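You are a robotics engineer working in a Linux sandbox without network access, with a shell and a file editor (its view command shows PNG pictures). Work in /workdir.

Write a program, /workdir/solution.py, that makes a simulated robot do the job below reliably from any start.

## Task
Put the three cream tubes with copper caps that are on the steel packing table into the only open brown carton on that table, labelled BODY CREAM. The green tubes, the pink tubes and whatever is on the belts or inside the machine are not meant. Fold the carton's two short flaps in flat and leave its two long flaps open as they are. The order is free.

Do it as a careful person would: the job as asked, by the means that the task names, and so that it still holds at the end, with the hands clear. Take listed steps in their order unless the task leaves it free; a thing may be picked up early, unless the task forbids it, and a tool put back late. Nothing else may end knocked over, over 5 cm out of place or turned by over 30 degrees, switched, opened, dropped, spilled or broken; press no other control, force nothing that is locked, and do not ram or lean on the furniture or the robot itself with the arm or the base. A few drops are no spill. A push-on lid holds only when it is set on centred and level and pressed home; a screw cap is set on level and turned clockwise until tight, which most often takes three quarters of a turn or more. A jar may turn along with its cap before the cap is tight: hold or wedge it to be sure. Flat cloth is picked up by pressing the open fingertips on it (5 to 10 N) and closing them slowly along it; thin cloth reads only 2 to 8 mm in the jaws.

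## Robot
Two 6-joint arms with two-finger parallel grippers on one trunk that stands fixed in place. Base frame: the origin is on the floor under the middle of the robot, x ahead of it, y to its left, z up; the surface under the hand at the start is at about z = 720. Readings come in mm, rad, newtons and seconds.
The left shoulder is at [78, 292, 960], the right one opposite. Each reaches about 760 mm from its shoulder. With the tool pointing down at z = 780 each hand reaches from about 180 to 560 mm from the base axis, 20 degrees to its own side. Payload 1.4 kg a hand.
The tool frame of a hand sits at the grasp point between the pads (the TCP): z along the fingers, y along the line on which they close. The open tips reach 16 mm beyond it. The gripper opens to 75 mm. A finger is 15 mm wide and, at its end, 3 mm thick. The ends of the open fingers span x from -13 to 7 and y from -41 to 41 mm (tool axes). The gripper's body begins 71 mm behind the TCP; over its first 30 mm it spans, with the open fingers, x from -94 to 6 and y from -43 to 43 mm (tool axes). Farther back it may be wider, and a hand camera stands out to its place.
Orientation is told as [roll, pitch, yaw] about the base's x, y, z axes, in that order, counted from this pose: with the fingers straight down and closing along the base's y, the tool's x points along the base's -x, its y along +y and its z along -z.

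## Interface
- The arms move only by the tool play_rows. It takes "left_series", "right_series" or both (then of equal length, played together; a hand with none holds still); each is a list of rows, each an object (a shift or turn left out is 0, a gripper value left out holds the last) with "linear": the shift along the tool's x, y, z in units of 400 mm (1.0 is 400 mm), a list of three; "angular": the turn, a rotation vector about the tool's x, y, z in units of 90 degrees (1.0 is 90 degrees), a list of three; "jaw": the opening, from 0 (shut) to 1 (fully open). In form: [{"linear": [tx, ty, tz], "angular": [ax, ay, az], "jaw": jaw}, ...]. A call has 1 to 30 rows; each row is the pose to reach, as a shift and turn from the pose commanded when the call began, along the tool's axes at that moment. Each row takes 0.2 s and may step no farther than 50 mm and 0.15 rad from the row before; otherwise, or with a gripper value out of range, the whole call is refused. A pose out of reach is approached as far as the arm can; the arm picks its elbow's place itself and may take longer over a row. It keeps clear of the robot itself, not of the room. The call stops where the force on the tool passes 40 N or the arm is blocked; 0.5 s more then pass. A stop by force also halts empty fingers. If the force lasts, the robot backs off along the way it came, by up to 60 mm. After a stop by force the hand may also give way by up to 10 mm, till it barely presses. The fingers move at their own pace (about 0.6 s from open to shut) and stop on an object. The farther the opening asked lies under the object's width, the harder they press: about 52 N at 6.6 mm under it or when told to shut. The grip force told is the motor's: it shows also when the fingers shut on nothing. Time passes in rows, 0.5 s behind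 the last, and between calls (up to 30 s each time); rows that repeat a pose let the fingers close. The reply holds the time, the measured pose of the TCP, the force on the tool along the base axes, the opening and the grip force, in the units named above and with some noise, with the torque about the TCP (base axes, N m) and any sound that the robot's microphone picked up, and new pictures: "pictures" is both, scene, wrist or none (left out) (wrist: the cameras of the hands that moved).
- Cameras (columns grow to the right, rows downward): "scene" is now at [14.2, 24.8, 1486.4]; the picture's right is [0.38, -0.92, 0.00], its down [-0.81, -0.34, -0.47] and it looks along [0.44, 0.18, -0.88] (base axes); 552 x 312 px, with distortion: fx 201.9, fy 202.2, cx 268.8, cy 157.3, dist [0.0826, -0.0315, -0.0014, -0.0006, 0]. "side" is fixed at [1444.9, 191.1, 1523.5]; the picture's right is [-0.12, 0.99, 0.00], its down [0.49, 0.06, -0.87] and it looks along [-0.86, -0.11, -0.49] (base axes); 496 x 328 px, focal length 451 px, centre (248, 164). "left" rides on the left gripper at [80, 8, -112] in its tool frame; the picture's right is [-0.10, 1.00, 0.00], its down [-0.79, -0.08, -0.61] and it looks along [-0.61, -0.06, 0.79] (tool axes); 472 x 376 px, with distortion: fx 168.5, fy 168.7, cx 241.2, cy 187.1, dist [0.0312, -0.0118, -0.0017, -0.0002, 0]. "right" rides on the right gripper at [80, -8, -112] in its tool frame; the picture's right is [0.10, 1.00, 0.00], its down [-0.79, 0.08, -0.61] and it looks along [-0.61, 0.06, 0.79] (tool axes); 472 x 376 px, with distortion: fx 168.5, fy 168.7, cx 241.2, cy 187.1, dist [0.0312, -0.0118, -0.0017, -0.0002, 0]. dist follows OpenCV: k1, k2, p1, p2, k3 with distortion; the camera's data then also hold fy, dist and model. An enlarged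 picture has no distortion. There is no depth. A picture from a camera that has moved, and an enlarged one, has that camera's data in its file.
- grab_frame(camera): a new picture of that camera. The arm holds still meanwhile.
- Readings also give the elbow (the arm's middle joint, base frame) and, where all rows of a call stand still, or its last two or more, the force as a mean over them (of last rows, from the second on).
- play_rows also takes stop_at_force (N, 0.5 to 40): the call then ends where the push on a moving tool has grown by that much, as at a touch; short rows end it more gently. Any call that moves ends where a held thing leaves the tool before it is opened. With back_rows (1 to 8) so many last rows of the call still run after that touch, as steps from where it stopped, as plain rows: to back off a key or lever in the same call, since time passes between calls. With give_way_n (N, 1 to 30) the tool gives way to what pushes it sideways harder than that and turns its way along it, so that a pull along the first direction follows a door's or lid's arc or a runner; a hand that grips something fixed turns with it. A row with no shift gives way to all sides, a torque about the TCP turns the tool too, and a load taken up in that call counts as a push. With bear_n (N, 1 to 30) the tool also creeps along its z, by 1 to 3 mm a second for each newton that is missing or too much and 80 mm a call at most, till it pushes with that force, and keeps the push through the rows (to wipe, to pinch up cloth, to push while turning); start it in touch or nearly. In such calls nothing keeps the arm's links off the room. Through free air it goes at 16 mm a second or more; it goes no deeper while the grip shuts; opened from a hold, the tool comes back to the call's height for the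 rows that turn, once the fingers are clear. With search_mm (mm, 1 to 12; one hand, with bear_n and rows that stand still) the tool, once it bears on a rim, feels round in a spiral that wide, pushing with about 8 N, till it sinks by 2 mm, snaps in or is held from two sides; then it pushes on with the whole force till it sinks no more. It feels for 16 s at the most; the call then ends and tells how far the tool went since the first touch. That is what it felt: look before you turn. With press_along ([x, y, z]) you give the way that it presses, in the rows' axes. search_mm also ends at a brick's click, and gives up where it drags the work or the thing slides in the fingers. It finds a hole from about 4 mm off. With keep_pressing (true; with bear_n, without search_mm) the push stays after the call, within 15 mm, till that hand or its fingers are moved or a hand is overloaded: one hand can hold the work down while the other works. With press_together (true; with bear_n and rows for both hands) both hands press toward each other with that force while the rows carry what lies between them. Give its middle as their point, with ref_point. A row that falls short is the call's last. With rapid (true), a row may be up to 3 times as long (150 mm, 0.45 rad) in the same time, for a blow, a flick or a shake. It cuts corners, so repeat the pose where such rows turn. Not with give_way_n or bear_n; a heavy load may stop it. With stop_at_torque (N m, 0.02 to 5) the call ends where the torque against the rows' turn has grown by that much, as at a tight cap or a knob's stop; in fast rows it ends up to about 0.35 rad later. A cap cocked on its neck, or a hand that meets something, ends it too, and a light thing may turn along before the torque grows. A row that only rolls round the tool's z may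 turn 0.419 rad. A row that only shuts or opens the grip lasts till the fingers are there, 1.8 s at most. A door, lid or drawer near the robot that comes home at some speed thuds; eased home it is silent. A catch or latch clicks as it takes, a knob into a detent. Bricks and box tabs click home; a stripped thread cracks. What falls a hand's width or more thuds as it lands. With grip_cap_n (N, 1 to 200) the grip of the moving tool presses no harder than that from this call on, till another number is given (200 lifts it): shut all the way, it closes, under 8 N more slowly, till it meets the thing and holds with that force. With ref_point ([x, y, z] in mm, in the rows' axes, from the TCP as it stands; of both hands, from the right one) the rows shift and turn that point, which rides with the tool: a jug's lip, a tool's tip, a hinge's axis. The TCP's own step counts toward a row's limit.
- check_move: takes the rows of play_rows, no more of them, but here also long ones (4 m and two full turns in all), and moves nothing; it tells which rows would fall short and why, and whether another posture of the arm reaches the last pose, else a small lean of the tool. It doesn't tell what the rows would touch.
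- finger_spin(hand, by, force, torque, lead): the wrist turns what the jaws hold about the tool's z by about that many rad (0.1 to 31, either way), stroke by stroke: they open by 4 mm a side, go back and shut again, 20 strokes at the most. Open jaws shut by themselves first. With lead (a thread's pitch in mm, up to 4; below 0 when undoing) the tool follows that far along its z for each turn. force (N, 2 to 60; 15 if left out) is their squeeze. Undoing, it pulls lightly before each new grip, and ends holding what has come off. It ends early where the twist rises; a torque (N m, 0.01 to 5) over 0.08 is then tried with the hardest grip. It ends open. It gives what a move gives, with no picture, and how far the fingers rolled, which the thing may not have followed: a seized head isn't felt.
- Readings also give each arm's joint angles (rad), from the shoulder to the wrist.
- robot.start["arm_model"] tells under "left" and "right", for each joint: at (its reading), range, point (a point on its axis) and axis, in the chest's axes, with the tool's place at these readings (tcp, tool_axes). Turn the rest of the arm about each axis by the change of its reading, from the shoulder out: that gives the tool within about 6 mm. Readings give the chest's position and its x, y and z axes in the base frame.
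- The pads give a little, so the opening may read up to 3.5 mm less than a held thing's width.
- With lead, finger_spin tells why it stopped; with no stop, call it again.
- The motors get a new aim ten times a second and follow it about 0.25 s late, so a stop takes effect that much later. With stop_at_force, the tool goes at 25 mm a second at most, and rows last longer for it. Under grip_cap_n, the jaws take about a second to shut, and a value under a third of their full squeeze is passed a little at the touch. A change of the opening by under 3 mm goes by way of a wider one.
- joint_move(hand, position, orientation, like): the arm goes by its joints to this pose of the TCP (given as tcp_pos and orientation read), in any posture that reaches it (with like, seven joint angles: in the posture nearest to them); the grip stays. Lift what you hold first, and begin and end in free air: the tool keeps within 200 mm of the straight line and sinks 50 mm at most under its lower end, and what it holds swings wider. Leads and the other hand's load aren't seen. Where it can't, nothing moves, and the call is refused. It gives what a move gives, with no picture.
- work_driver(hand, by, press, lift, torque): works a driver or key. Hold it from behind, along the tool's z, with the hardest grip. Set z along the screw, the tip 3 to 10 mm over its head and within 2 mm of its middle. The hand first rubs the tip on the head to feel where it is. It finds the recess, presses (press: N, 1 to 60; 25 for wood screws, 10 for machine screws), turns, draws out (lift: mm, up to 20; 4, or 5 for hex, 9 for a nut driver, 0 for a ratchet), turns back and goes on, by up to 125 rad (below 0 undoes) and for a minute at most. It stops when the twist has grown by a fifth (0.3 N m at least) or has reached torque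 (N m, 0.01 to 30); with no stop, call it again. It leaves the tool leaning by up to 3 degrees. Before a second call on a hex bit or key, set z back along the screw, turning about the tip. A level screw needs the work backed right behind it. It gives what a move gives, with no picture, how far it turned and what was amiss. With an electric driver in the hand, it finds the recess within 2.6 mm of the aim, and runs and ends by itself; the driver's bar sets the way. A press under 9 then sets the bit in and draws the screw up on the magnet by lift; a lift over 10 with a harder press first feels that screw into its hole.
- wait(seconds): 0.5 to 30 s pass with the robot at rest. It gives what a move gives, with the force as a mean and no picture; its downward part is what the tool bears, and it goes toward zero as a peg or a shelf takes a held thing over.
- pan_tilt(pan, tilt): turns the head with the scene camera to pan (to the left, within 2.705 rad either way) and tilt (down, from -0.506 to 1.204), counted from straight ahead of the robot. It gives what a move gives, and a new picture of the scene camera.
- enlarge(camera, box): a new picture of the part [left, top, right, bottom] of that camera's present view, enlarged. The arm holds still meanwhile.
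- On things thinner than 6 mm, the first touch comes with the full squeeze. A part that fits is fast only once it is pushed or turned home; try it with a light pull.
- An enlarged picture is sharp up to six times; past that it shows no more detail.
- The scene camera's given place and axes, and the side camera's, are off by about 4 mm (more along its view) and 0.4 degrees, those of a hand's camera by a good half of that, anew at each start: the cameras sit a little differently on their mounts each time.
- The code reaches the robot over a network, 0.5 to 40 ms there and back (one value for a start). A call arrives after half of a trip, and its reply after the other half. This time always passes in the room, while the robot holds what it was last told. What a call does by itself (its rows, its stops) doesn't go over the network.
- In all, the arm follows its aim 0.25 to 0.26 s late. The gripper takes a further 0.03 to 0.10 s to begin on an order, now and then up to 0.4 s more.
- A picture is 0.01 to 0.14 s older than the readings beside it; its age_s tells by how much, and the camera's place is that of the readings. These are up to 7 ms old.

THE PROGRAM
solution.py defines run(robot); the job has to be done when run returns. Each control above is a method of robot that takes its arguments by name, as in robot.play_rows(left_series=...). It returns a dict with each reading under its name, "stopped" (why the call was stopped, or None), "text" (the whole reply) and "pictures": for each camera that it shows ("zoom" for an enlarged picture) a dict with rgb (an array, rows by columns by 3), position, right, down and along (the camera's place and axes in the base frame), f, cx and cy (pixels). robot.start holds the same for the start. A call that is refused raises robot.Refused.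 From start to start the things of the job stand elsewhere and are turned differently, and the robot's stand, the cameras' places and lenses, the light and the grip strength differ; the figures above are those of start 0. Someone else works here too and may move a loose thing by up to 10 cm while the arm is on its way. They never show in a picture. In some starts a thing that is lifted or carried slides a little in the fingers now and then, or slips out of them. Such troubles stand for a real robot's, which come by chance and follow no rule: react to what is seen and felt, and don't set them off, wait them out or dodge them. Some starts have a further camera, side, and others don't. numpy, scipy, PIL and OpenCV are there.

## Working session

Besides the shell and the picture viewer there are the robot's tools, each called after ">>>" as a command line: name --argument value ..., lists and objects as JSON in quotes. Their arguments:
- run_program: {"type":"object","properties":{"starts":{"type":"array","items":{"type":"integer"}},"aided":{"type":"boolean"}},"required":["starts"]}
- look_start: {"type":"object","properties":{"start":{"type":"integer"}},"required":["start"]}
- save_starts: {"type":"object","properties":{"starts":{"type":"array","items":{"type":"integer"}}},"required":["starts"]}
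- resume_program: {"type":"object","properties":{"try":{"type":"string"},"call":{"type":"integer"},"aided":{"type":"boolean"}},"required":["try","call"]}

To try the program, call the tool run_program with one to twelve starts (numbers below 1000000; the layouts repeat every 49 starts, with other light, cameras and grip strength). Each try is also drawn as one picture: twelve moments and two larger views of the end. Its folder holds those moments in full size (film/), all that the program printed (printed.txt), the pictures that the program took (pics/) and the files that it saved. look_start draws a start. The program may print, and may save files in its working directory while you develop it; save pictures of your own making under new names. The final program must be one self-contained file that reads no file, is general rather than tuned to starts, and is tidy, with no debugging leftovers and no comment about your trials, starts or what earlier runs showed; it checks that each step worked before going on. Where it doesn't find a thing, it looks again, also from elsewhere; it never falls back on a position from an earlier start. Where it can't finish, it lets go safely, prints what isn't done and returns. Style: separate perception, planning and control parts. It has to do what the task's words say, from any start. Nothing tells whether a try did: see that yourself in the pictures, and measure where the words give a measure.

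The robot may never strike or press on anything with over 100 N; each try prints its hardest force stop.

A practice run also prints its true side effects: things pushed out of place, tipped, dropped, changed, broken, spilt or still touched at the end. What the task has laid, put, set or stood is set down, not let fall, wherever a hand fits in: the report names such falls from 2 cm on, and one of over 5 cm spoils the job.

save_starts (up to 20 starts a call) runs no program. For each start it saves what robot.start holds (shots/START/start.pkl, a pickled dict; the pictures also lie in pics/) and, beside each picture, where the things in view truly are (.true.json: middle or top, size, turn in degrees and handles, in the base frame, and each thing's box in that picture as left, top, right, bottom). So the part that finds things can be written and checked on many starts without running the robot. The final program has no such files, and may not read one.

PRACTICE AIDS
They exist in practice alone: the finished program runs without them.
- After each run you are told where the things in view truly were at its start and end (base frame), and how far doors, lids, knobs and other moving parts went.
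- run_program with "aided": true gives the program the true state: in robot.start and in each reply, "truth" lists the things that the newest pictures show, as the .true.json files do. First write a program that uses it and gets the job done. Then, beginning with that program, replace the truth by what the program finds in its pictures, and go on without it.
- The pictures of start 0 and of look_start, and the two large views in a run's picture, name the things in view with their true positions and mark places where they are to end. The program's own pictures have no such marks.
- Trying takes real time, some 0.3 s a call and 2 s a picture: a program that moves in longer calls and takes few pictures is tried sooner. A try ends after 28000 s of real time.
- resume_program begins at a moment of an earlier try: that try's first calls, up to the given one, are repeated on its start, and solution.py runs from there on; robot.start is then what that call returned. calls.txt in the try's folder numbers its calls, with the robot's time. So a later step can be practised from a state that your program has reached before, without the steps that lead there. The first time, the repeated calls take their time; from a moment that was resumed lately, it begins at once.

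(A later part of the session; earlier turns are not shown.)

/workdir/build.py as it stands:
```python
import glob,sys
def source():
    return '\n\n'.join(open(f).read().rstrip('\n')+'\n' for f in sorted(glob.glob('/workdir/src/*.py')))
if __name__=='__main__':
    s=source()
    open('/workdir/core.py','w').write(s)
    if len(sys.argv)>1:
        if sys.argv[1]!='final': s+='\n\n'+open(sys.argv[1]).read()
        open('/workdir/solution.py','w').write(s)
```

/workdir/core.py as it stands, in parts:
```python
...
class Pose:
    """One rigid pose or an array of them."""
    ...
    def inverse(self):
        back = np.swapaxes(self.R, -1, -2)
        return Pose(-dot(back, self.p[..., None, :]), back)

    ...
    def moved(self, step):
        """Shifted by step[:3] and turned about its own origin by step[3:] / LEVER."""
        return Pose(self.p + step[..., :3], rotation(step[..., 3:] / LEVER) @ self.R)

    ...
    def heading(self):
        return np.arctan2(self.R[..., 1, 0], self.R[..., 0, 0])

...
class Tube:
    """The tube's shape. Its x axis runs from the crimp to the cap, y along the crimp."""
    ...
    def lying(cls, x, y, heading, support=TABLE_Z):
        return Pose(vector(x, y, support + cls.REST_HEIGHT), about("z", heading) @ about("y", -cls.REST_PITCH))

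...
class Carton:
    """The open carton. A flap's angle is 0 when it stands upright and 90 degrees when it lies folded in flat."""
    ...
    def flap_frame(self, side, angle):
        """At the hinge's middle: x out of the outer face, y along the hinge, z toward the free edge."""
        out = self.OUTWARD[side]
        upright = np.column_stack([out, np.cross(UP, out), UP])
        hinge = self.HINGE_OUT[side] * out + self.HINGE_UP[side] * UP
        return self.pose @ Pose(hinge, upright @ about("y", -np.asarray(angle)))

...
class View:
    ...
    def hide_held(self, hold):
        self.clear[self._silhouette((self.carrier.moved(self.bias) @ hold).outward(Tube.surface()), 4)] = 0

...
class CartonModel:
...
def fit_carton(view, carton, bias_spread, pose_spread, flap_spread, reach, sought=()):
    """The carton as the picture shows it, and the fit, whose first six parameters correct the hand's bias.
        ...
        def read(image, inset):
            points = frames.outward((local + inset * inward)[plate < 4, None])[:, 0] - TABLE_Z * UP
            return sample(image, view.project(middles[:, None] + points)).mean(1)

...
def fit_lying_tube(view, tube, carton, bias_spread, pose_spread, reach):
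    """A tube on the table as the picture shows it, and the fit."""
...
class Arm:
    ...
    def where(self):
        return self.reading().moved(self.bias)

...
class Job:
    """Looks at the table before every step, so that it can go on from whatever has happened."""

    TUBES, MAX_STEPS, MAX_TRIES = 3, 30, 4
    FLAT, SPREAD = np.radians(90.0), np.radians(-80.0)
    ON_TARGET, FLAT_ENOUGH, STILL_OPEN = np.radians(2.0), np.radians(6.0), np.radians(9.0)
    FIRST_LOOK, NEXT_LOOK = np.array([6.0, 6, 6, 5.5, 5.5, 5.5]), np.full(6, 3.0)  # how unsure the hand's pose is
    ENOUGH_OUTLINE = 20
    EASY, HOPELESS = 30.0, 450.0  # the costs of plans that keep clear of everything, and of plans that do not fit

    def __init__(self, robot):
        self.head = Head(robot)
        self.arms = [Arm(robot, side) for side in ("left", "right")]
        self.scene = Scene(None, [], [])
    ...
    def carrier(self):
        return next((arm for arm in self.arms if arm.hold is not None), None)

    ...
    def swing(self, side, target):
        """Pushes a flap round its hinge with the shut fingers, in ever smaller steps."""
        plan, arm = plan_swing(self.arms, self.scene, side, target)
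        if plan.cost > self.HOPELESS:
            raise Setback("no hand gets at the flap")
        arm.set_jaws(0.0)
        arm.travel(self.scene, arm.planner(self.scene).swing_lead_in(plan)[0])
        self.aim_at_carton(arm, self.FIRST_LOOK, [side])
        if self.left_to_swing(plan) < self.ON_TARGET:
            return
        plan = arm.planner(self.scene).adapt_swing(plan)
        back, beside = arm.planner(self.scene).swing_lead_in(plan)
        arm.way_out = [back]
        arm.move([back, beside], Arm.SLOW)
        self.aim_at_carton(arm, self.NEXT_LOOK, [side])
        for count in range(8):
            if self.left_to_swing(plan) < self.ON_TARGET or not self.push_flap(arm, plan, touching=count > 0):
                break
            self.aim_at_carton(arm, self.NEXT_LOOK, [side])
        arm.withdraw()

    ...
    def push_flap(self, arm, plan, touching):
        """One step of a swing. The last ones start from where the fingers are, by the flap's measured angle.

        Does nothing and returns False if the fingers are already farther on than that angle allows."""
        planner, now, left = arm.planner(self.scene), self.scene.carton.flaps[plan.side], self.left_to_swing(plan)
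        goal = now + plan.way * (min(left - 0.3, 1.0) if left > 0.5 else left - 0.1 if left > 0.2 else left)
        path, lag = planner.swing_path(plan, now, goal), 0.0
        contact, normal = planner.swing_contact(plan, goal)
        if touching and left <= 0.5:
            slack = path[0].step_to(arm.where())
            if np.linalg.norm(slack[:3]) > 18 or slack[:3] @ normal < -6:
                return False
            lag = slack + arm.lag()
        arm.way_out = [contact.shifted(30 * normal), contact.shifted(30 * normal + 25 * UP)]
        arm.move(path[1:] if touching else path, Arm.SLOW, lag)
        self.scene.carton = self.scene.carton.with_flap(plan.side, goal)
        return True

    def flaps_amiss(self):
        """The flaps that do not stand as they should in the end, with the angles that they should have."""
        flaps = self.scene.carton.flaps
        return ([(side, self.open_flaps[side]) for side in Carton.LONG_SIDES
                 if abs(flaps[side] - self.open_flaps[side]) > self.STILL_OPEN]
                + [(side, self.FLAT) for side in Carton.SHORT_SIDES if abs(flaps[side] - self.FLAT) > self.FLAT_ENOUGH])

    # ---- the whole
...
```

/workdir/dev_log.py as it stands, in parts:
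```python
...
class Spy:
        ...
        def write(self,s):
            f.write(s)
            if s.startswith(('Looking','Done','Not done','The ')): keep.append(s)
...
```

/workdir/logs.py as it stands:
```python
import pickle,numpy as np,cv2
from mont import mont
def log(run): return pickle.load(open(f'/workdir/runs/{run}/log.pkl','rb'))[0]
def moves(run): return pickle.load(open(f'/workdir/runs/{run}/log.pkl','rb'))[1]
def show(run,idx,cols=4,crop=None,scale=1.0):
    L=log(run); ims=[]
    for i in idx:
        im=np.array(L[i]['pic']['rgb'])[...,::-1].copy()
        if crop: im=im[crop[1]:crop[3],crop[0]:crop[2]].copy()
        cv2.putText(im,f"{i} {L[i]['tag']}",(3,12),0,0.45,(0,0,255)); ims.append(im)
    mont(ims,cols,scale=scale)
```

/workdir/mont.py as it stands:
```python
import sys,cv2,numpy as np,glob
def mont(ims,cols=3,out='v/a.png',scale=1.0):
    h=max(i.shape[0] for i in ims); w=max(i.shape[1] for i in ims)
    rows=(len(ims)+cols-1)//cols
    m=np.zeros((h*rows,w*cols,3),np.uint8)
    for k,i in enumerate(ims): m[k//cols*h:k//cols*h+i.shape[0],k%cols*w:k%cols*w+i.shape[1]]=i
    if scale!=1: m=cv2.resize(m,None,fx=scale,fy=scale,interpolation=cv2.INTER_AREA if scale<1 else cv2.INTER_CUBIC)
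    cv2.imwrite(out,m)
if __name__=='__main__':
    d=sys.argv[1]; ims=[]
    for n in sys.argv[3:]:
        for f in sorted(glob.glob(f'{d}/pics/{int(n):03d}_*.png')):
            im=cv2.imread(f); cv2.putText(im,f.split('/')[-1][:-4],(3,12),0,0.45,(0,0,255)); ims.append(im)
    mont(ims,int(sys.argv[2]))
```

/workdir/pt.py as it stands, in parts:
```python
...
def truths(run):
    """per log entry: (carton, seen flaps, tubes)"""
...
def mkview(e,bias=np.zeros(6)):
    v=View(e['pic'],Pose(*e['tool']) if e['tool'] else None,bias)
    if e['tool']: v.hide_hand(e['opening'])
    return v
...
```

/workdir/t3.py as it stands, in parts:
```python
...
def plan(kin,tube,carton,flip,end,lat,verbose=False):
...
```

```bash
cd /workdir && python3 - <<'E'
p='src/50_job.py'; s=open(p).read()
def rep(old,new):
    global s
    assert s.count(old)==1,(s.count(old),old)
    s=s.replace(old,new)
rep("goal = now + plan.way * (min(left - 0.3, 1.0) if left > 0.5 else left - 0.1 if left > 0.2 else left)",
    "goal = now + plan.way * (min(left - 0.33, 1.0) if left > 0.5 else 0.55 * left)")
rep("for count in range(8):","for count in range(12):")
rep("np.radians(2.0), np.radians(6.0), np.radians(9.0)","np.radians(2.5), np.radians([84.0, 100.0]), np.radians(9.0)")
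rep('''                + [(side, self.FLAT) for side in Carton.SHORT_SIDES if abs(flaps[side] - self.FLAT) > self.FLAT_ENOUGH])''',
'''                + [(side, self.FLAT) for side in Carton.SHORT_SIDES
                   if not self.FLAT_ENOUGH[0] < flaps[side] < self.FLAT_ENOUGH[1]])''')
open(p,'w').write(s)
E
python3 build.py; cat > m1.py <<'E'
from core import *
import logs,glob,sys,pt
np.set_printoptions(precision=1,suppress=True,linewidth=200)
rng=np.random.default_rng(int(sys.argv[1])); C=Counter()
for d in sorted(glob.glob('runs/021*'))[int(sys.argv[1])::2]:
    run=d.split('/')[1]; prev=''
    for i,(e,tc,seen,tubes) in enumerate(pt.truths(run)):
        first=e['side'] and (not prev.endswith(e['tag'][-18:])); prev=e['tag']
        if not first or 'aim_at' not in e['tag']: continue
        v=pt.mkview(e,e['bias']); carton=Carton(*e['carton'])
        if e['hold']: v.hide_held(Pose(*e['hold']))
        if 'tube' in e['tag']:
            t=min(tubes,key=lambda t:np.linalg.norm(t.p-e['tool'][0])); t=Tube.lying(t.p[0],t.p[1],t.heading())
            t0,f0=fit_lying_tube(v,t,carton,Job.FIRST_LOOK,1.5,36); ref=v.carrier.moved(v.bias+f0.x[:6]).inverse()@t0
        else:
            c0,f0=fit_carton(v,carton,Job.FIRST_LOOK,0.3,0.03,36); ref=v.carrier.moved(v.bias+f0.x[:6]).inverse()@c0.pose
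        for dist in (12,20,30,45,70,100):
            a=rng.uniform(0,6.3); dx,dy=dist*np.cos(a),dist*np.sin(a); dh=rng.normal()*0.05*(rng.random()<0.5)
            if 'tube' in e['tag']:
                t1,f=fit_lying_tube(v,Tube.lying(t.p[0]+dx,t.p[1]+dy,t.heading()+dh),carton,Job.FIRST_LOOK,1.5,36); kind='tube'
            else:
                kind='swing' if 'swing' in e['tag'] else 'place'; loose=np.zeros(4,bool); fl=[]
                if kind=='swing': fl=[int(np.argmin([np.linalg.norm(carton.flap_frame(k,0).p-e['tool'][0]) for k in (0,1)]))]; loose[fl]=True
                c1,f=fit_carton(v,Carton(carton.x+dx,carton.y+dy,carton.heading+dh,carton.flaps),Job.FIRST_LOOK,0.3,np.where(loose,0.14,0.03),36,fl); t1=c1.pose
            ok=f.support>=0.55 and f.count>=20 and np.linalg.norm(f.x[:3])<=22
            got=v.carrier.moved(v.bias+f.x[:6]).inverse()@t1; err=np.linalg.norm(got.inverse().p-ref.inverse().p)
            res='hidden' if f.count<20 else 'rejected' if not ok else 'good' if err<6 else 'WRONG'
            C[kind,dist,res]+=1
            if res=='WRONG': print(run,i,kind,dist,f'err {err:.0f} sup {f.support:.2f} (was {f0.support:.2f})',f.x[:6])
for k in sorted(C): print(k,C[k],end='; ')
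E
export OMP_NUM_THREADS=1 OPENBLAS_NUM_THREADS=1; time (python3 m1.py 0 > o1.txt &  python3 m1.py 1 > o2.txt; wait); cat o1.txt; echo; cat o2.txt
```

```text
021_start101 3 tube 20 err 9 sup 0.92 (was 0.94) [ 7.6  2.7 -0.6 -1.5 -4.1 13.1]
021_start101 3 tube 30 err 18 sup 0.80 (was 0.94) [-14.   -4.2   2.6  -5.9  14.8  10.2]
021_start101 3 tube 45 err 24 sup 0.72 (was 0.94) [ 17.9  -2.3   2.3  -7.4 -13.2  10.6]
021_start101 6 place 20 err 7 sup 0.96 (was 0.91) [12.9  1.6 -8.3 -0.1 -9.2  1. ]
021_start101 6 place 30 err 28 sup 0.55 (was 0.91) [-10.8  -4.4   7.3 -13.3  -2.    1.5]
021_start101 6 place 45 err 40 sup 0.60 (was 0.91) [ 8.1 -0.8 -7.6  0.1 -6.8  0.9]
021_start101 18 tube 30 err 14 sup 0.85 (was 0.97) [-10.4  12.4  -0.9   7.3   7.8  -9.2]
021_start101 18 tube 45 err 20 sup 0.90 (was 0.97) [-16.1 -10.    2.2  -4.9  14.   -4.4]
021_start101 26 tube 20 err 7 sup 0.89 (was 0.92) [  8.3 -10.    0.2  -3.2  -5.2  12.9]
021_start101 26 tube 30 err 21 sup 0.73 (was 0.92) [10.5  6.2 -0.1  6.5 -7.1 11.8]
021_start101 29 place 45 err 35 sup 0.57 (was 0.95) [ 1.8 11.1 -8.5  3.  -3.   7.6]
021_start101 34 swing 20 err 9 sup 0.72 (was 0.90) [-0.7 10.3 -3.1  4.6 -1.1 12.8]
021_start101 43 swing 20 err 10 sup 0.60 (was 0.83) [ 8.2 -9.9 -7.3 -5.4 -7.5  9.9]
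021_start149 3 tube 20 err 9 sup 0.82 (was 0.90) [-0.1  8.4  0.5  5.3 -0.9 -4.9]
021_start149 3 tube 30 err 20 sup 0.74 (was 0.90) [ 14.   -4.8   4.7  -7.4 -14.   -2. ]
021_start149 18 tube 20 err 6 sup 0.88 (was 0.89) [ 4.2  8.1 -0.6 -0.1 -3.8 -3.9]
021_start149 26 tube 20 err 8 sup 0.85 (was 0.86) [ 6.5  4.2  0.1 -0.7 -5.9 -1.4]
021_start149 34 swing 20 err 10 sup 0.74 (was 0.92) [-14.    9.9   4.    7.2   8.1  -3.8]
021_start149 34 swing 30 err 21 sup 0.57 (was 0.92) [19.6  9.5  2.8  6.2 -7.6 -4.7]
021_start149 34 swing 45 err 19 sup 0.70 (was 0.92) [  9.7 -14.4   4.8 -10.1  -5.9  -3.5]
021_start149 42 swing 20 err 12 sup 0.68 (was 0.81) [-4.7 11.9 -4.5  5.5  2.1 -0.4]
021_start158 3 tube 20 err 10 sup 0.98 (was 1.00) [-3.2 10.6  2.4  7.2  3.   0.5]
021_start158 3 tube 30 err 14 sup 0.99 (was 1.00) [-13.4   0.6   0.7  -0.5  11.8  -0.2]
021_start158 3 tube 45 err 33 sup 0.60 (was 1.00) [ 16.5   0.5   4.2   0.1 -16.4   2.1]
021_start158 6 place 12 err 8 sup 0.80 (was 0.89) [-5.3 -6.1  1.3 -2.7  4.7  7.3]
021_start158 6 place 20 err 14 sup 0.77 (was 0.89) [-10.2  -3.1   1.6  -5.9   7.4   1.4]
021_start158 6 place 30 err 40 sup 0.56 (was 0.89) [-5.8  5.7 -0.5  4.2  1.3  0.8]
021_start158 11 swing 20 err 7 sup 0.75 (was 0.82) [-18.7  -6.3   3.4  -1.    7.9  -5.9]
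021_start158 18 tube 20 err 14 sup 0.78 (was 0.92) [ 4.4 -3.9 -1.  -5.5 -3.6  0. ]
021_start158 18 tube 30 err 13 sup 0.93 (was 0.92) [-17.9   3.6   0.8  -0.2  13.9  -4.3]
021_start158 21 place 20 err 7 sup 0.88 (was 0.92) [15.4 13.1 -3.4  9.7 -3.6  0.6]
021_start158 26 tube 20 err 8 sup 0.96 (was 0.98) [-11.3  -2.   -0.3   2.7   8.1  -1.4]
021_start158 26 tube 30 err 18 sup 0.76 (was 0.98) [ 7.   9.4  0.6  9.8 -5.7 -0.4]
021_start158 26 tube 45 err 31 sup 0.67 (was 0.98) [-10.7  -9.1  -0.1 -10.4   9.4  -1. ]
021_start158 29 place 20 err 8 sup 0.85 (was 0.91) [ 1.7  9.6 -2.8  3.1 -3.1  1.9]
021_start158 29 place 30 err 12 sup 0.83 (was 0.91) [ 7.6 14.6 -4.8  6.3 -4.3  2.3]
021_start158 34 swing 45 err 34 sup 0.64 (was 0.85) [-7.7  4.3 -0.2 -0.7  0.   0.3]
021_start164 3 tube 20 err 9 sup 0.91 (was 0.93) [-11.1  -6.7   1.4  -3.3   9.4  -1.2]
021_start164 3 tube 30 err 11 sup 0.87 (was 0.93) [-13.   11.3  -0.5   2.4  10.7  -1.4]
021_start164 3 tube 100 err 111 sup 0.57 (was 0.93) [-12.7   0.4  -4.8   2.6  13.2  -2.4]
021_start164 6 place 20 err 7 sup 0.92 (was 0.92) [-9.4 -9.2 -1.2 -6.8  2.9 -2.2]
021_start164 6 place 30 err 13 sup 0.87 (was 0.92) [ -9.5 -15.4  -0.5 -11.8   3.8  -3. ]
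021_start164 18 tube 20 err 10 sup 0.64 (was 0.68) [-1.5 10.9  1.   8.7  0.9 -4. ]
021_start164 21 place 20 err 7 sup 0.82 (was 0.94) [ 8.5  6.2 -0.8  2.2 -0.9  1.1]
021_start164 21 place 30 err 16 sup 0.82 (was 0.94) [ 5.3 11.8 -3.7  8.8 -3.2 -4.7]
021_start164 26 tube 20 err 9 sup 0.93 (was 0.95) [ 9.9  2.5 -0.1 -0.2 -8.   0.4]
021_start164 26 tube 30 err 30 sup 0.56 (was 0.95) [ 4.9 -1.7  4.4 -1.7 -3.9  3.5]
021_start164 29 place 30 err 16 sup 0.87 (was 0.86) [-10.5 -13.1  -3.2 -12.8   8.1  -2.8]
021_start164 34 swing 12 err 11 sup 0.64 (was 0.74) [-6.9 13.6 -2.7 -0.8 -4.1 -4.8]
021_start164 34 swing 20 err 12 sup 0.63 (was 0.74) [ 8.3 11.4 -2.   0.2 -4.8  1.3]
021_start164 42 swing 12 err 6 sup 0.67 (was 0.79) [12.   8.   1.4 -4.2  3.6 -3.5]
('place', 12, 'WRONG') 1; ('place', 12, 'good') 11; ('place', 20, 'WRONG') 6; ('place', 20, 'good') 6; ('place', 30, 'WRONG') 6; ('place', 30, 'rejected') 6; ('place', 45, 'WRONG') 2; ('place', 45, 'rejected') 10; ('place', 70, 'rejected') 12; ('place', 100, 'rejected') 12; ('swing', 12, 'WRONG') 2; ('swing', 12, 'good') 9; ('swing', 12, 'rejected') 1; ('swing', 20, 'WRONG') 6; ('swing', 20, 'good') 5; ('swing', 20, 'rejected') 1; ('swing', 30, 'WRONG') 1; ('swing', 30, 'good') 3; ('swing', 30, 'rejected') 8; ('swing', 45, 'WRONG') 2; ('swing', 45, 'rejected') 10; ('swing', 70, 'rejected') 12; ('swing', 100, 'hidden') 1; ('swing', 100, 'rejected') 11; ('tube', 12, 'good') 12; ('tube', 20, 'WRONG') 11; ('tube', 20, 'good') 1; ('tube', 30, 'WRONG') 9; ('tube', 30, 'rejected') 3; ('tube', 45, 'WRONG') 4; ('tube', 45, 'rejected') 8; ('tube', 70, 'rejected') 12; ('tube', 100, 'WRONG') 1; ('tube', 100, 'rejected') 11; 
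021_start148 3 tube 20 err 9 sup 0.83 (was 0.86) [ 8.  -5.2 -0.1  0.3 -6.7  2.3]
021_start148 3 tube 30 err 22 sup 0.65 (was 0.86) [ 5.4 -6.7 -0.8 -7.5 -4.5 -1.2]
021_start148 3 tube 45 err 20 sup 0.85 (was 0.86) [ 20.4   4.7   0.1   2.9 -17.5  -0.6]
021_start148 6 place 30 err 26 sup 0.59 (was 0.88) [  9.3 -14.    1.1  -2.4  -7.8  -2.3]
021_start148 11 swing 20 err 7 sup 0.73 (was 0.87) [15.8 14.1  1.8  3.4 -4.2  3. ]
021_start148 18 tube 20 err 14 sup 0.97 (was 0.94) [ 4.8 -3.1 -0.8 -4.  -4.2  0.9]
021_start148 18 tube 30 err 19 sup 0.74 (was 0.94) [-4.1  9.2  1.1 10.2  3.1  0.2]
021_start148 18 tube 45 err 44 sup 0.65 (was 0.94) [-4.  -2.1  3.9 -2.   4.3 -2.5]
021_start148 21 place 20 err 10 sup 0.83 (was 0.94) [13.4  4.4  1.1  1.8 -8.2  0.7]
021_start148 26 tube 20 err 8 sup 0.86 (was 0.85) [ 13.5   9.1  -6.6   3.1 -10.2   2.5]
021_start148 26 tube 30 err 28 sup 0.68 (was 0.85) [ 15.    1.8 -10.    0.2 -11.7   2.5]
021_start148 26 tube 45 err 34 sup 0.66 (was 0.85) [-0.9 -1.2 -2.4 -3.7  0.5  3.5]
021_start148 30 tube 20 err 16 sup 0.79 (was 0.87) [11.7  4.1 -9.   4.5 -9.7  3.1]
021_start148 30 tube 30 err 19 sup 0.69 (was 0.87) [-3.2 -0.5 -4.1 -1.8  1.8  2.3]
021_start148 33 place 12 err 10 sup 0.64 (was 0.77) [ 0.4  2.9  5.1  5.3  0.4 -3.2]
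021_start148 33 place 20 err 24 sup 0.62 (was 0.77) [-0.8  0.6  7.5 -1.5  7.7 -0.5]
021_start148 46 swing 20 err 9 sup 0.62 (was 0.88) [15.1 -2.   2.2  0.9 -1.6  3.8]
021_start148 46 swing 30 err 16 sup 0.56 (was 0.88) [ -1.4 -13.    4.8  -7.    0.6  -1.8]
021_start151 3 tube 20 err 9 sup 0.82 (was 0.87) [-1.7 11.4 -0.7  7.8  1.2  0.7]
021_start151 3 tube 30 err 12 sup 0.86 (was 0.87) [-10.8 -10.3  -3.9  -5.    8.1   1.4]
021_start151 6 place 12 err 7 sup 0.94 (was 0.92) [-7.8 -1.6  1.7  0.1  4.3  1.2]
021_start151 6 place 20 err 7 sup 0.88 (was 0.92) [  4.5 -14.8   3.5  -7.7  -3.5   0.9]
021_start151 6 place 30 err 14 sup 0.88 (was 0.92) [-1.9 14.  -0.7  4.4  7.8 -2.2]
021_start151 11 swing 20 err 9 sup 0.73 (was 0.87) [11.8 13.4 -3.3  1.7 -2.1  1.9]
021_start151 18 tube 20 err 8 sup 0.85 (was 0.88) [ 7.8  8.6 -0.7  2.3 -6.4  5.2]
021_start151 26 tube 20 err 9 sup 0.96 (was 0.95) [ 7.7 -3.6 -0.5 -4.7 -7.9 -8.5]
021_start151 26 tube 30 err 17 sup 0.91 (was 0.95) [12.2  7.  -6.7  3.6 -9.5 -0.5]
021_start151 29 place 20 err 14 sup 0.72 (was 0.94) [-7.1 -2.4 -0.1 -4.   0.4 -4.4]
021_start151 29 place 30 err 24 sup 0.73 (was 0.94) [ 2.1 -5.6 -1.7 -7.6 -5.3  3.2]
021_start151 43 swing 30 err 29 sup 0.57 (was 0.85) [-2.5  4.  -3.   2.8 -0.2  6.6]
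021_start161 3 tube 20 err 10 sup 0.83 (was 0.87) [-0.9  9.7  1.8  8.3  0.7 -0.8]
021_start161 3 tube 30 err 13 sup 0.86 (was 0.87) [10.1 -7.6 -2.3 -5.5 -7.9  2.5]
021_start161 11 swing 20 err 7 sup 0.70 (was 0.89) [ 3.3 18.3 -1.1  6.2  2.   8.2]
021_start161 18 tube 12 err 9 sup 0.83 (was 0.92) [-3.4  7.5 -3.3  4.7  3.8  4.6]
021_start161 18 tube 20 err 6 sup 0.93 (was 0.92) [-8.6 -7.4 -2.3 -1.6  7.5  4. ]
021_start161 23 tube 12 err 7 sup 0.98 (was 0.95) [-2.9 -1.7 -4.9 -2.4  2.8 -1. ]
021_start161 23 tube 20 err 11 sup 0.95 (was 0.95) [-6.  -4.4 -4.  -4.6  6.5  8.2]
021_start161 23 tube 30 err 27 sup 0.77 (was 0.95) [-4.1  0.2  0.6  0.6  4.8  3.8]
021_start161 26 place 12 err 7 sup 0.85 (was 0.86) [-0.  -2.9  4.  -0.9  2.2  9.9]
021_start161 26 place 20 err 13 sup 0.84 (was 0.86) [13.2  1.8  1.5  9.2 -9.4  3.4]
021_start161 26 place 30 err 14 sup 0.81 (was 0.86) [-11.2  -3.5   3.   -4.3   6.7   5.8]
021_start161 31 tube 12 err 7 sup 0.80 (was 0.90) [-0.7 -9.9 -4.  -5.9  1.8  5. ]
021_start161 31 tube 20 err 8 sup 0.86 (was 0.90) [-13.2  -8.8  -1.6  -1.4  10.5  -0.5]
021_start161 31 tube 30 err 11 sup 0.85 (was 0.90) [ 4.4 12.   1.   8.  -3.7 -1.2]
021_start161 34 place 30 err 23 sup 0.58 (was 0.92) [ 13.1  -2.1   4.   -2.6 -10.8  -1.5]
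021_start167 3 tube 20 err 8 sup 0.85 (was 0.89) [ -8.5   4.1  -1.6   0.3   5.8 -11.1]
021_start167 6 place 20 err 11 sup 0.75 (was 0.93) [ 5.8 -9.5  0.5 -5.9  2.5 -1.6]
021_start167 11 tube 20 err 9 sup 0.87 (was 0.87) [-10.1  -1.3  -1.2  -1.4   8.2  -0.6]
021_start167 11 tube 30 err 14 sup 0.86 (was 0.87) [-15.1  -4.8  -1.9  -2.9  12.5   2.8]
021_start167 19 tube 20 err 8 sup 0.82 (was 0.83) [ 7.1 -4.7 -1.  -2.4 -7.2 -9.4]
021_start167 19 tube 30 err 20 sup 0.59 (was 0.83) [-10.    5.6   0.2   4.8   7.4  -3.4]
021_start167 22 place 30 err 19 sup 0.69 (was 0.93) [  3.8 -14.   -0.6 -14.2   0.9   1.6]
021_start167 27 swing 12 err 9 sup 0.74 (was 0.86) [ 3.3 -6.3  0.1 -6.4 -3.   7.5]
021_start167 35 swing 20 err 11 sup 0.69 (was 0.80) [ 6.4 -8.8  0.9  3.3 -1.9  1.2]
('place', 12, 'WRONG') 3; ('place', 12, 'good') 8; ('place', 12, 'rejected') 1; ('place', 20, 'WRONG') 6; ('place', 20, 'good') 5; ('place', 20, 'rejected') 1; ('place', 30, 'WRONG') 6; ('place', 30, 'rejected') 6; ('place', 45, 'rejected') 12; ('place', 70, 'rejected') 12; ('place', 100, 'rejected') 12; ('swing', 12, 'WRONG') 1; ('swing', 12, 'good') 9; ('swing', 12, 'rejected') 1; ('swing', 20, 'WRONG') 5; ('swing', 20, 'good') 6; ('swing', 30, 'WRONG') 2; ('swing', 30, 'good') 2; ('swing', 30, 'rejected') 7; ('swing', 45, 'rejected') 11; ('swing', 70, 'rejected') 11; ('swing', 100, 'hidden') 1; ('swing', 100, 'rejected') 10; ('tube', 12, 'WRONG') 3; ('tube', 12, 'good') 11; ('tube', 20, 'WRONG') 14; ('tube', 30, 'WRONG') 11; ('tube', 30, 'rejected') 3; ('tube', 45, 'WRONG') 3; ('tube', 45, 'rejected') 11; ('tube', 70, 'rejected') 14; ('tube', 100, 'rejected') 14; 
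real	0m52.878s
user	1m41.357s
sys	0m0.599s
```

```bash
cd /workdir && wc -l src/*.py && cat src/00_head.py src/10_geometry.py
```

```text
    9 src/00_head.py
  225 src/10_geometry.py
  466 src/20_perception.py
  432 src/30_planning.py
  124 src/40_control.py
  306 src/50_job.py
 1562 total
"""Packs the three cream tubes into the open carton and folds its two short flaps in flat."""

from collections import Counter
from dataclasses import dataclass, replace

import cv2
import numpy as np
from scipy.spatial.transform import Rotation

# ======================================================================================
# Geometry: poses, shapes and a small optimiser (mm and rad, base frame)
# ======================================================================================

UP = np.array([0.0, 0.0, 1.0])
TOOL_DOWN = np.diag([-1.0, 1.0, -1.0])
LEVER = 100.0  # a turn counts as the way that it moves a point this far from its axis
TABLE_Z = 720.0


def unit(v):
    return v / np.maximum(np.linalg.norm(v, axis=-1, keepdims=True), 1e-9)


def dot(a, b):
    return np.sum(a * b, axis=-1)


def wrap(angle):
    return (angle + np.pi) % (2 * np.pi) - np.pi


def excess(value):
    return np.maximum(value, 0.0)


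def vector(x, y, z):
    return np.stack(np.broadcast_arrays(x, y, z), axis=-1).astype(float)


def rotation(turn):
    turn = np.array(turn, float)
    return Rotation.from_rotvec(turn.reshape(-1, 3)).as_matrix().reshape(turn.shape + (3,))


def turn_of(matrix):
    return Rotation.from_matrix(matrix.reshape(-1, 3, 3)).as_rotvec().reshape(matrix.shape[:-1])


def about(axis, angle):
    return rotation(np.multiply.outer(angle, np.eye(3)["xyz".index(axis)]))


def flat(*parts):
    """Joins residuals that share their first axis."""
    return np.concatenate([np.reshape(part, (len(part), -1)) for part in parts], axis=1)


class Pose:
    """One rigid pose or an array of them."""

    def __init__(self, p, R):
        p, R = np.asarray(p, float), np.asarray(R, float)
        shape = np.broadcast_shapes(p.shape[:-1], R.shape[:-2])
        self.p, self.R = np.broadcast_to(p, shape + (3,)), np.broadcast_to(R, shape + (3, 3))

    def __getitem__(self, index):
        return Pose(self.p[index], self.R[index])

    def __len__(self):
        return len(self.p)

    def __matmul__(self, other):
        return Pose(self.p + dot(self.R, other.p[..., None, :]), self.R @ other.R)

    def inverse(self):
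        back = np.swapaxes(self.R, -1, -2)
        return Pose(-dot(back, self.p[..., None, :]), back)

    def outward(self, points):
        return points @ np.swapaxes(self.R, -1, -2) + self.p[..., None, :]

    def inward(self, points):
        return (points - self.p[..., None, :]) @ self.R

    def shifted(self, shift):
        return Pose(self.p + shift, self.R)

    def moved(self, step):
        """Shifted by step[:3] and turned about its own origin by step[3:] / LEVER."""
        return Pose(self.p + step[..., :3], rotation(step[..., 3:] / LEVER) @ self.R)

    def step_to(self, other):
        turn = turn_of(other.R @ np.swapaxes(self.R, -1, -2))
        return np.concatenate([other.p - self.p, LEVER * turn], axis=-1)

    def toward(self, other, share):
        return self.moved(np.asarray(share)[..., None] * self.step_to(other))

    def heading(self):
        return np.arctan2(self.R[..., 1, 0], self.R[..., 0, 0])

    @staticmethod
    def stack(poses, axis=0):
        shape = np.broadcast_shapes(*(pose.p.shape[:-1] for pose in poses))
        return Pose(np.stack([np.broadcast_to(pose.p, shape + (3,)) for pose in poses], axis),
                    np.stack([np.broadcast_to(pose.R, shape + (3, 3)) for pose in poses], axis))


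def minimise(residuals, x, iterations=40):
    """Damped least squares; residuals maps a batch of parameter rows to rows of residuals."""
    x = np.array(x, float)
    eye, probe, damping = np.eye(len(x)), 0.02, 0.1
    for _ in range(iterations):
        r = residuals(np.vstack([x, x + probe * eye]))
        cost, slope = r[0] @ r[0], (r[1:] - r[0]) / probe
        normal, gradient = slope @ slope.T, slope @ r[0]
        dampings = damping * np.array([0.02, 0.2, 1.0, 6.0, 50.0, 600.0])
        trials = np.array([x - np.linalg.solve(normal + d * eye, gradient) for d in dampings])
        costs = np.sum(residuals(trials) ** 2, axis=1)
        best = np.argmin(costs)
        if costs[best] >= cost:
            break
        x, damping, gain, cost = trials[best], max(dampings[best], 1e-4), cost - costs[best], costs[best]
        if gain < 3e-4 * cost:
            break
    return x, cost


class Tube:
    """The tube's shape. Its x axis runs from the crimp to the cap, y along the crimp."""

    HALF_LENGTH, SHOULDER, CAP_RADIUS, RADIUS, HALF_CRIMP = 84.0, 61.0, 17.0, 18.5, 28.0
    REST_HEIGHT, REST_PITCH = 10.8, np.radians(7.2)

    @classmethod
    def section(cls, x):
        """Half width and half thickness at x."""
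        knots = [-cls.HALF_LENGTH, cls.SHOULDER - 1, cls.SHOULDER + 1]
        return (np.interp(x, knots, [cls.HALF_CRIMP, cls.RADIUS, cls.CAP_RADIUS]),
                np.interp(x, knots, [1.0, cls.RADIUS, cls.CAP_RADIUS]))

    @classmethod
    def surface(cls, rings=7, around=8):
        x = np.linspace(-cls.HALF_LENGTH, cls.HALF_LENGTH, rings)[:, None]
        angle = np.arange(around) * 2 * np.pi / around
        wide, thick = cls.section(x)
        return vector(x, wide * np.cos(angle), thick * np.sin(angle)).reshape(-1, 3)

    @classmethod
    def lying(cls, x, y, heading, support=TABLE_Z):
        return Pose(vector(x, y, support + cls.REST_HEIGHT), about("z", heading) @ about("y", -cls.REST_PITCH))

    @classmethod
    def distance(cls, pose, points):
        local = pose.inward(points)
        wide, thick = cls.section(local[..., 0])
        across = np.hypot(excess(np.abs(local[..., 1]) - wide + thick), local[..., 2]) - thick
        return np.maximum(across, np.abs(local[..., 0]) - cls.HALF_LENGTH)


class Carton:
    """The open carton. A flap's angle is 0 when it stands upright and 90 degrees when it lies folded in flat."""

    SHORT_SIDES, LONG_SIDES = (0, 1), (2, 3)  # by the flaps that they bear
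    OUTWARD = np.array([[1.0, 0, 0], [-1, 0, 0], [0, 1, 0], [0, -1, 0]])
    HINGE_OUT = np.array([93.6, 93.6, 69.6, 69.6])
    HINGE_UP = np.array([111.4, 111.4, 114.6, 114.6])
    HALF_FLAP = np.array([64.3, 64.3, 93.0, 93.0])
    FLAP, BOARD, FLOOR, HEIGHT = 67.8, 2.6, 6.0, 113.0
    HALF_INSIDE = np.array([92.0, 68.0])
    FLOOR_Z, RIM_Z = TABLE_Z + FLOOR, TABLE_Z + HEIGHT
    OPEN = np.radians(-35.0)

    def __init__(self, x, y, heading, flaps=(OPEN,) * 4):
        self.x, self.y, self.heading, self.flaps = x, y, heading, np.array(flaps, float)
        self.pose = Pose(vector(x, y, TABLE_Z), about("z", heading))

    def with_flap(self, side, angle):
        return Carton(self.x, self.y, self.heading, np.where(np.arange(4) == side, angle, self.flaps))

    def flap_frame(self, side, angle):
        """At the hinge's middle: x out of the outer face, y along the hinge, z toward the free edge."""
        out = self.OUTWARD[side]
        upright = np.column_stack([out, np.cross(UP, out), UP])
        hinge = self.HINGE_OUT[side] * out + self.HINGE_UP[side] * UP
        return self.pose @ Pose(hinge, upright @ about("y", -np.asarray(angle)))

    def side_distance(self, side, points, angle=None):
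        """Distance to a wall and its flap, the room under the flap counted as solid."""
        angle = self.flaps[side] if angle is None else angle
        local, out, half = self.pose.inward(points), self.OUTWARD[side], self.BOARD / 2
        r, z = local @ out - self.HINGE_OUT[side], local[..., 2] - self.HINGE_UP[side]
        tip_r, tip_z = -self.FLAP * np.sin(angle), self.FLAP * np.cos(angle)
        beside = np.maximum(min(tip_r, 0) - r, r - max(tip_r, 0)) - half
        above = np.maximum(z - max(tip_z, 0), np.sign(angle) * (r * np.cos(angle) + z * np.sin(angle))) - half
        beyond = np.abs(local @ np.cross(UP, out)) - self.HALF_FLAP[side]
        return np.maximum(np.maximum(beside, above), beyond)

    def holds(self, points, margin=0.0):
        return np.all(np.abs(self.pose.inward(points)[..., :2]) < self.HALF_INSIDE + margin, axis=-1)


class Hand:
    """The outline of gripper and camera, in the tool frame."""

    FULL_OPENING = 75.0
    TIP, CAMERA = np.array([2.0, 0.0, 16.0]), np.array([80.0, 0.0, -112.0])
    FINGER_EDGE = np.array([(8, 16), (-4, 16), (-17, 2), (-30, -12), (-50, -33), (-70, -46), (-94, -52), (-94, -70),
                            (-44, -62), (8, -70), (8, -55), (8, -33), (8, -12), (8, 2)], float)

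    @classmethod
    def fingers(cls, opening):
        x, z = cls.FINGER_EDGE.T
        outer = opening / 2 + np.interp(z, [-55, -12, 16], [26, 7, 3])
        return np.vstack([vector(x, outer, z), vector(x, -outer, z)])

    @classmethod
    def parts(cls, opening):
        """Convex parts that together cover the hand in its own camera's picture."""
        x, z = cls.FINGER_EDGE.T
        outer, inner = cls.fingers(opening)[:len(x)], vector(x, opening / 2, z)
        pieces = [np.vstack([outer[chosen], inner[chosen]]) for chosen in (z > -13, z < -11)]
        body = [(x, y, z) for x in (-94, 8) for y in (-45, 45) for z in (-58, -90)] + [(-15, 0, -145)]
        return pieces + [piece * [1, -1, 1] for piece in pieces] + [np.array(body, float)]

    @classmethod
    def outline(cls, opening):
        ring = np.arange(8) * np.pi / 4
        body = [(x, y, z) for x in (-94, -44, 6) for y in (-43, 43) for z in (-71, -87)]
        body += [(-94, y, -107) for y in (-15, 15)]
        camera = [(x, y, z) for x, z in ((72, -121), (88, -137), (104, -121), (90, -105)) for y in (-20, 20)]
        camera += [(x, 0, -116) for x in range(0, 72, 14)]
        motor = [vector(-44 + 29 * np.cos(ring), 29 * np.sin(ring), z) for z in (-115, -145)]
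        return np.vstack([cls.fingers(opening), body, camera] + motor)
```

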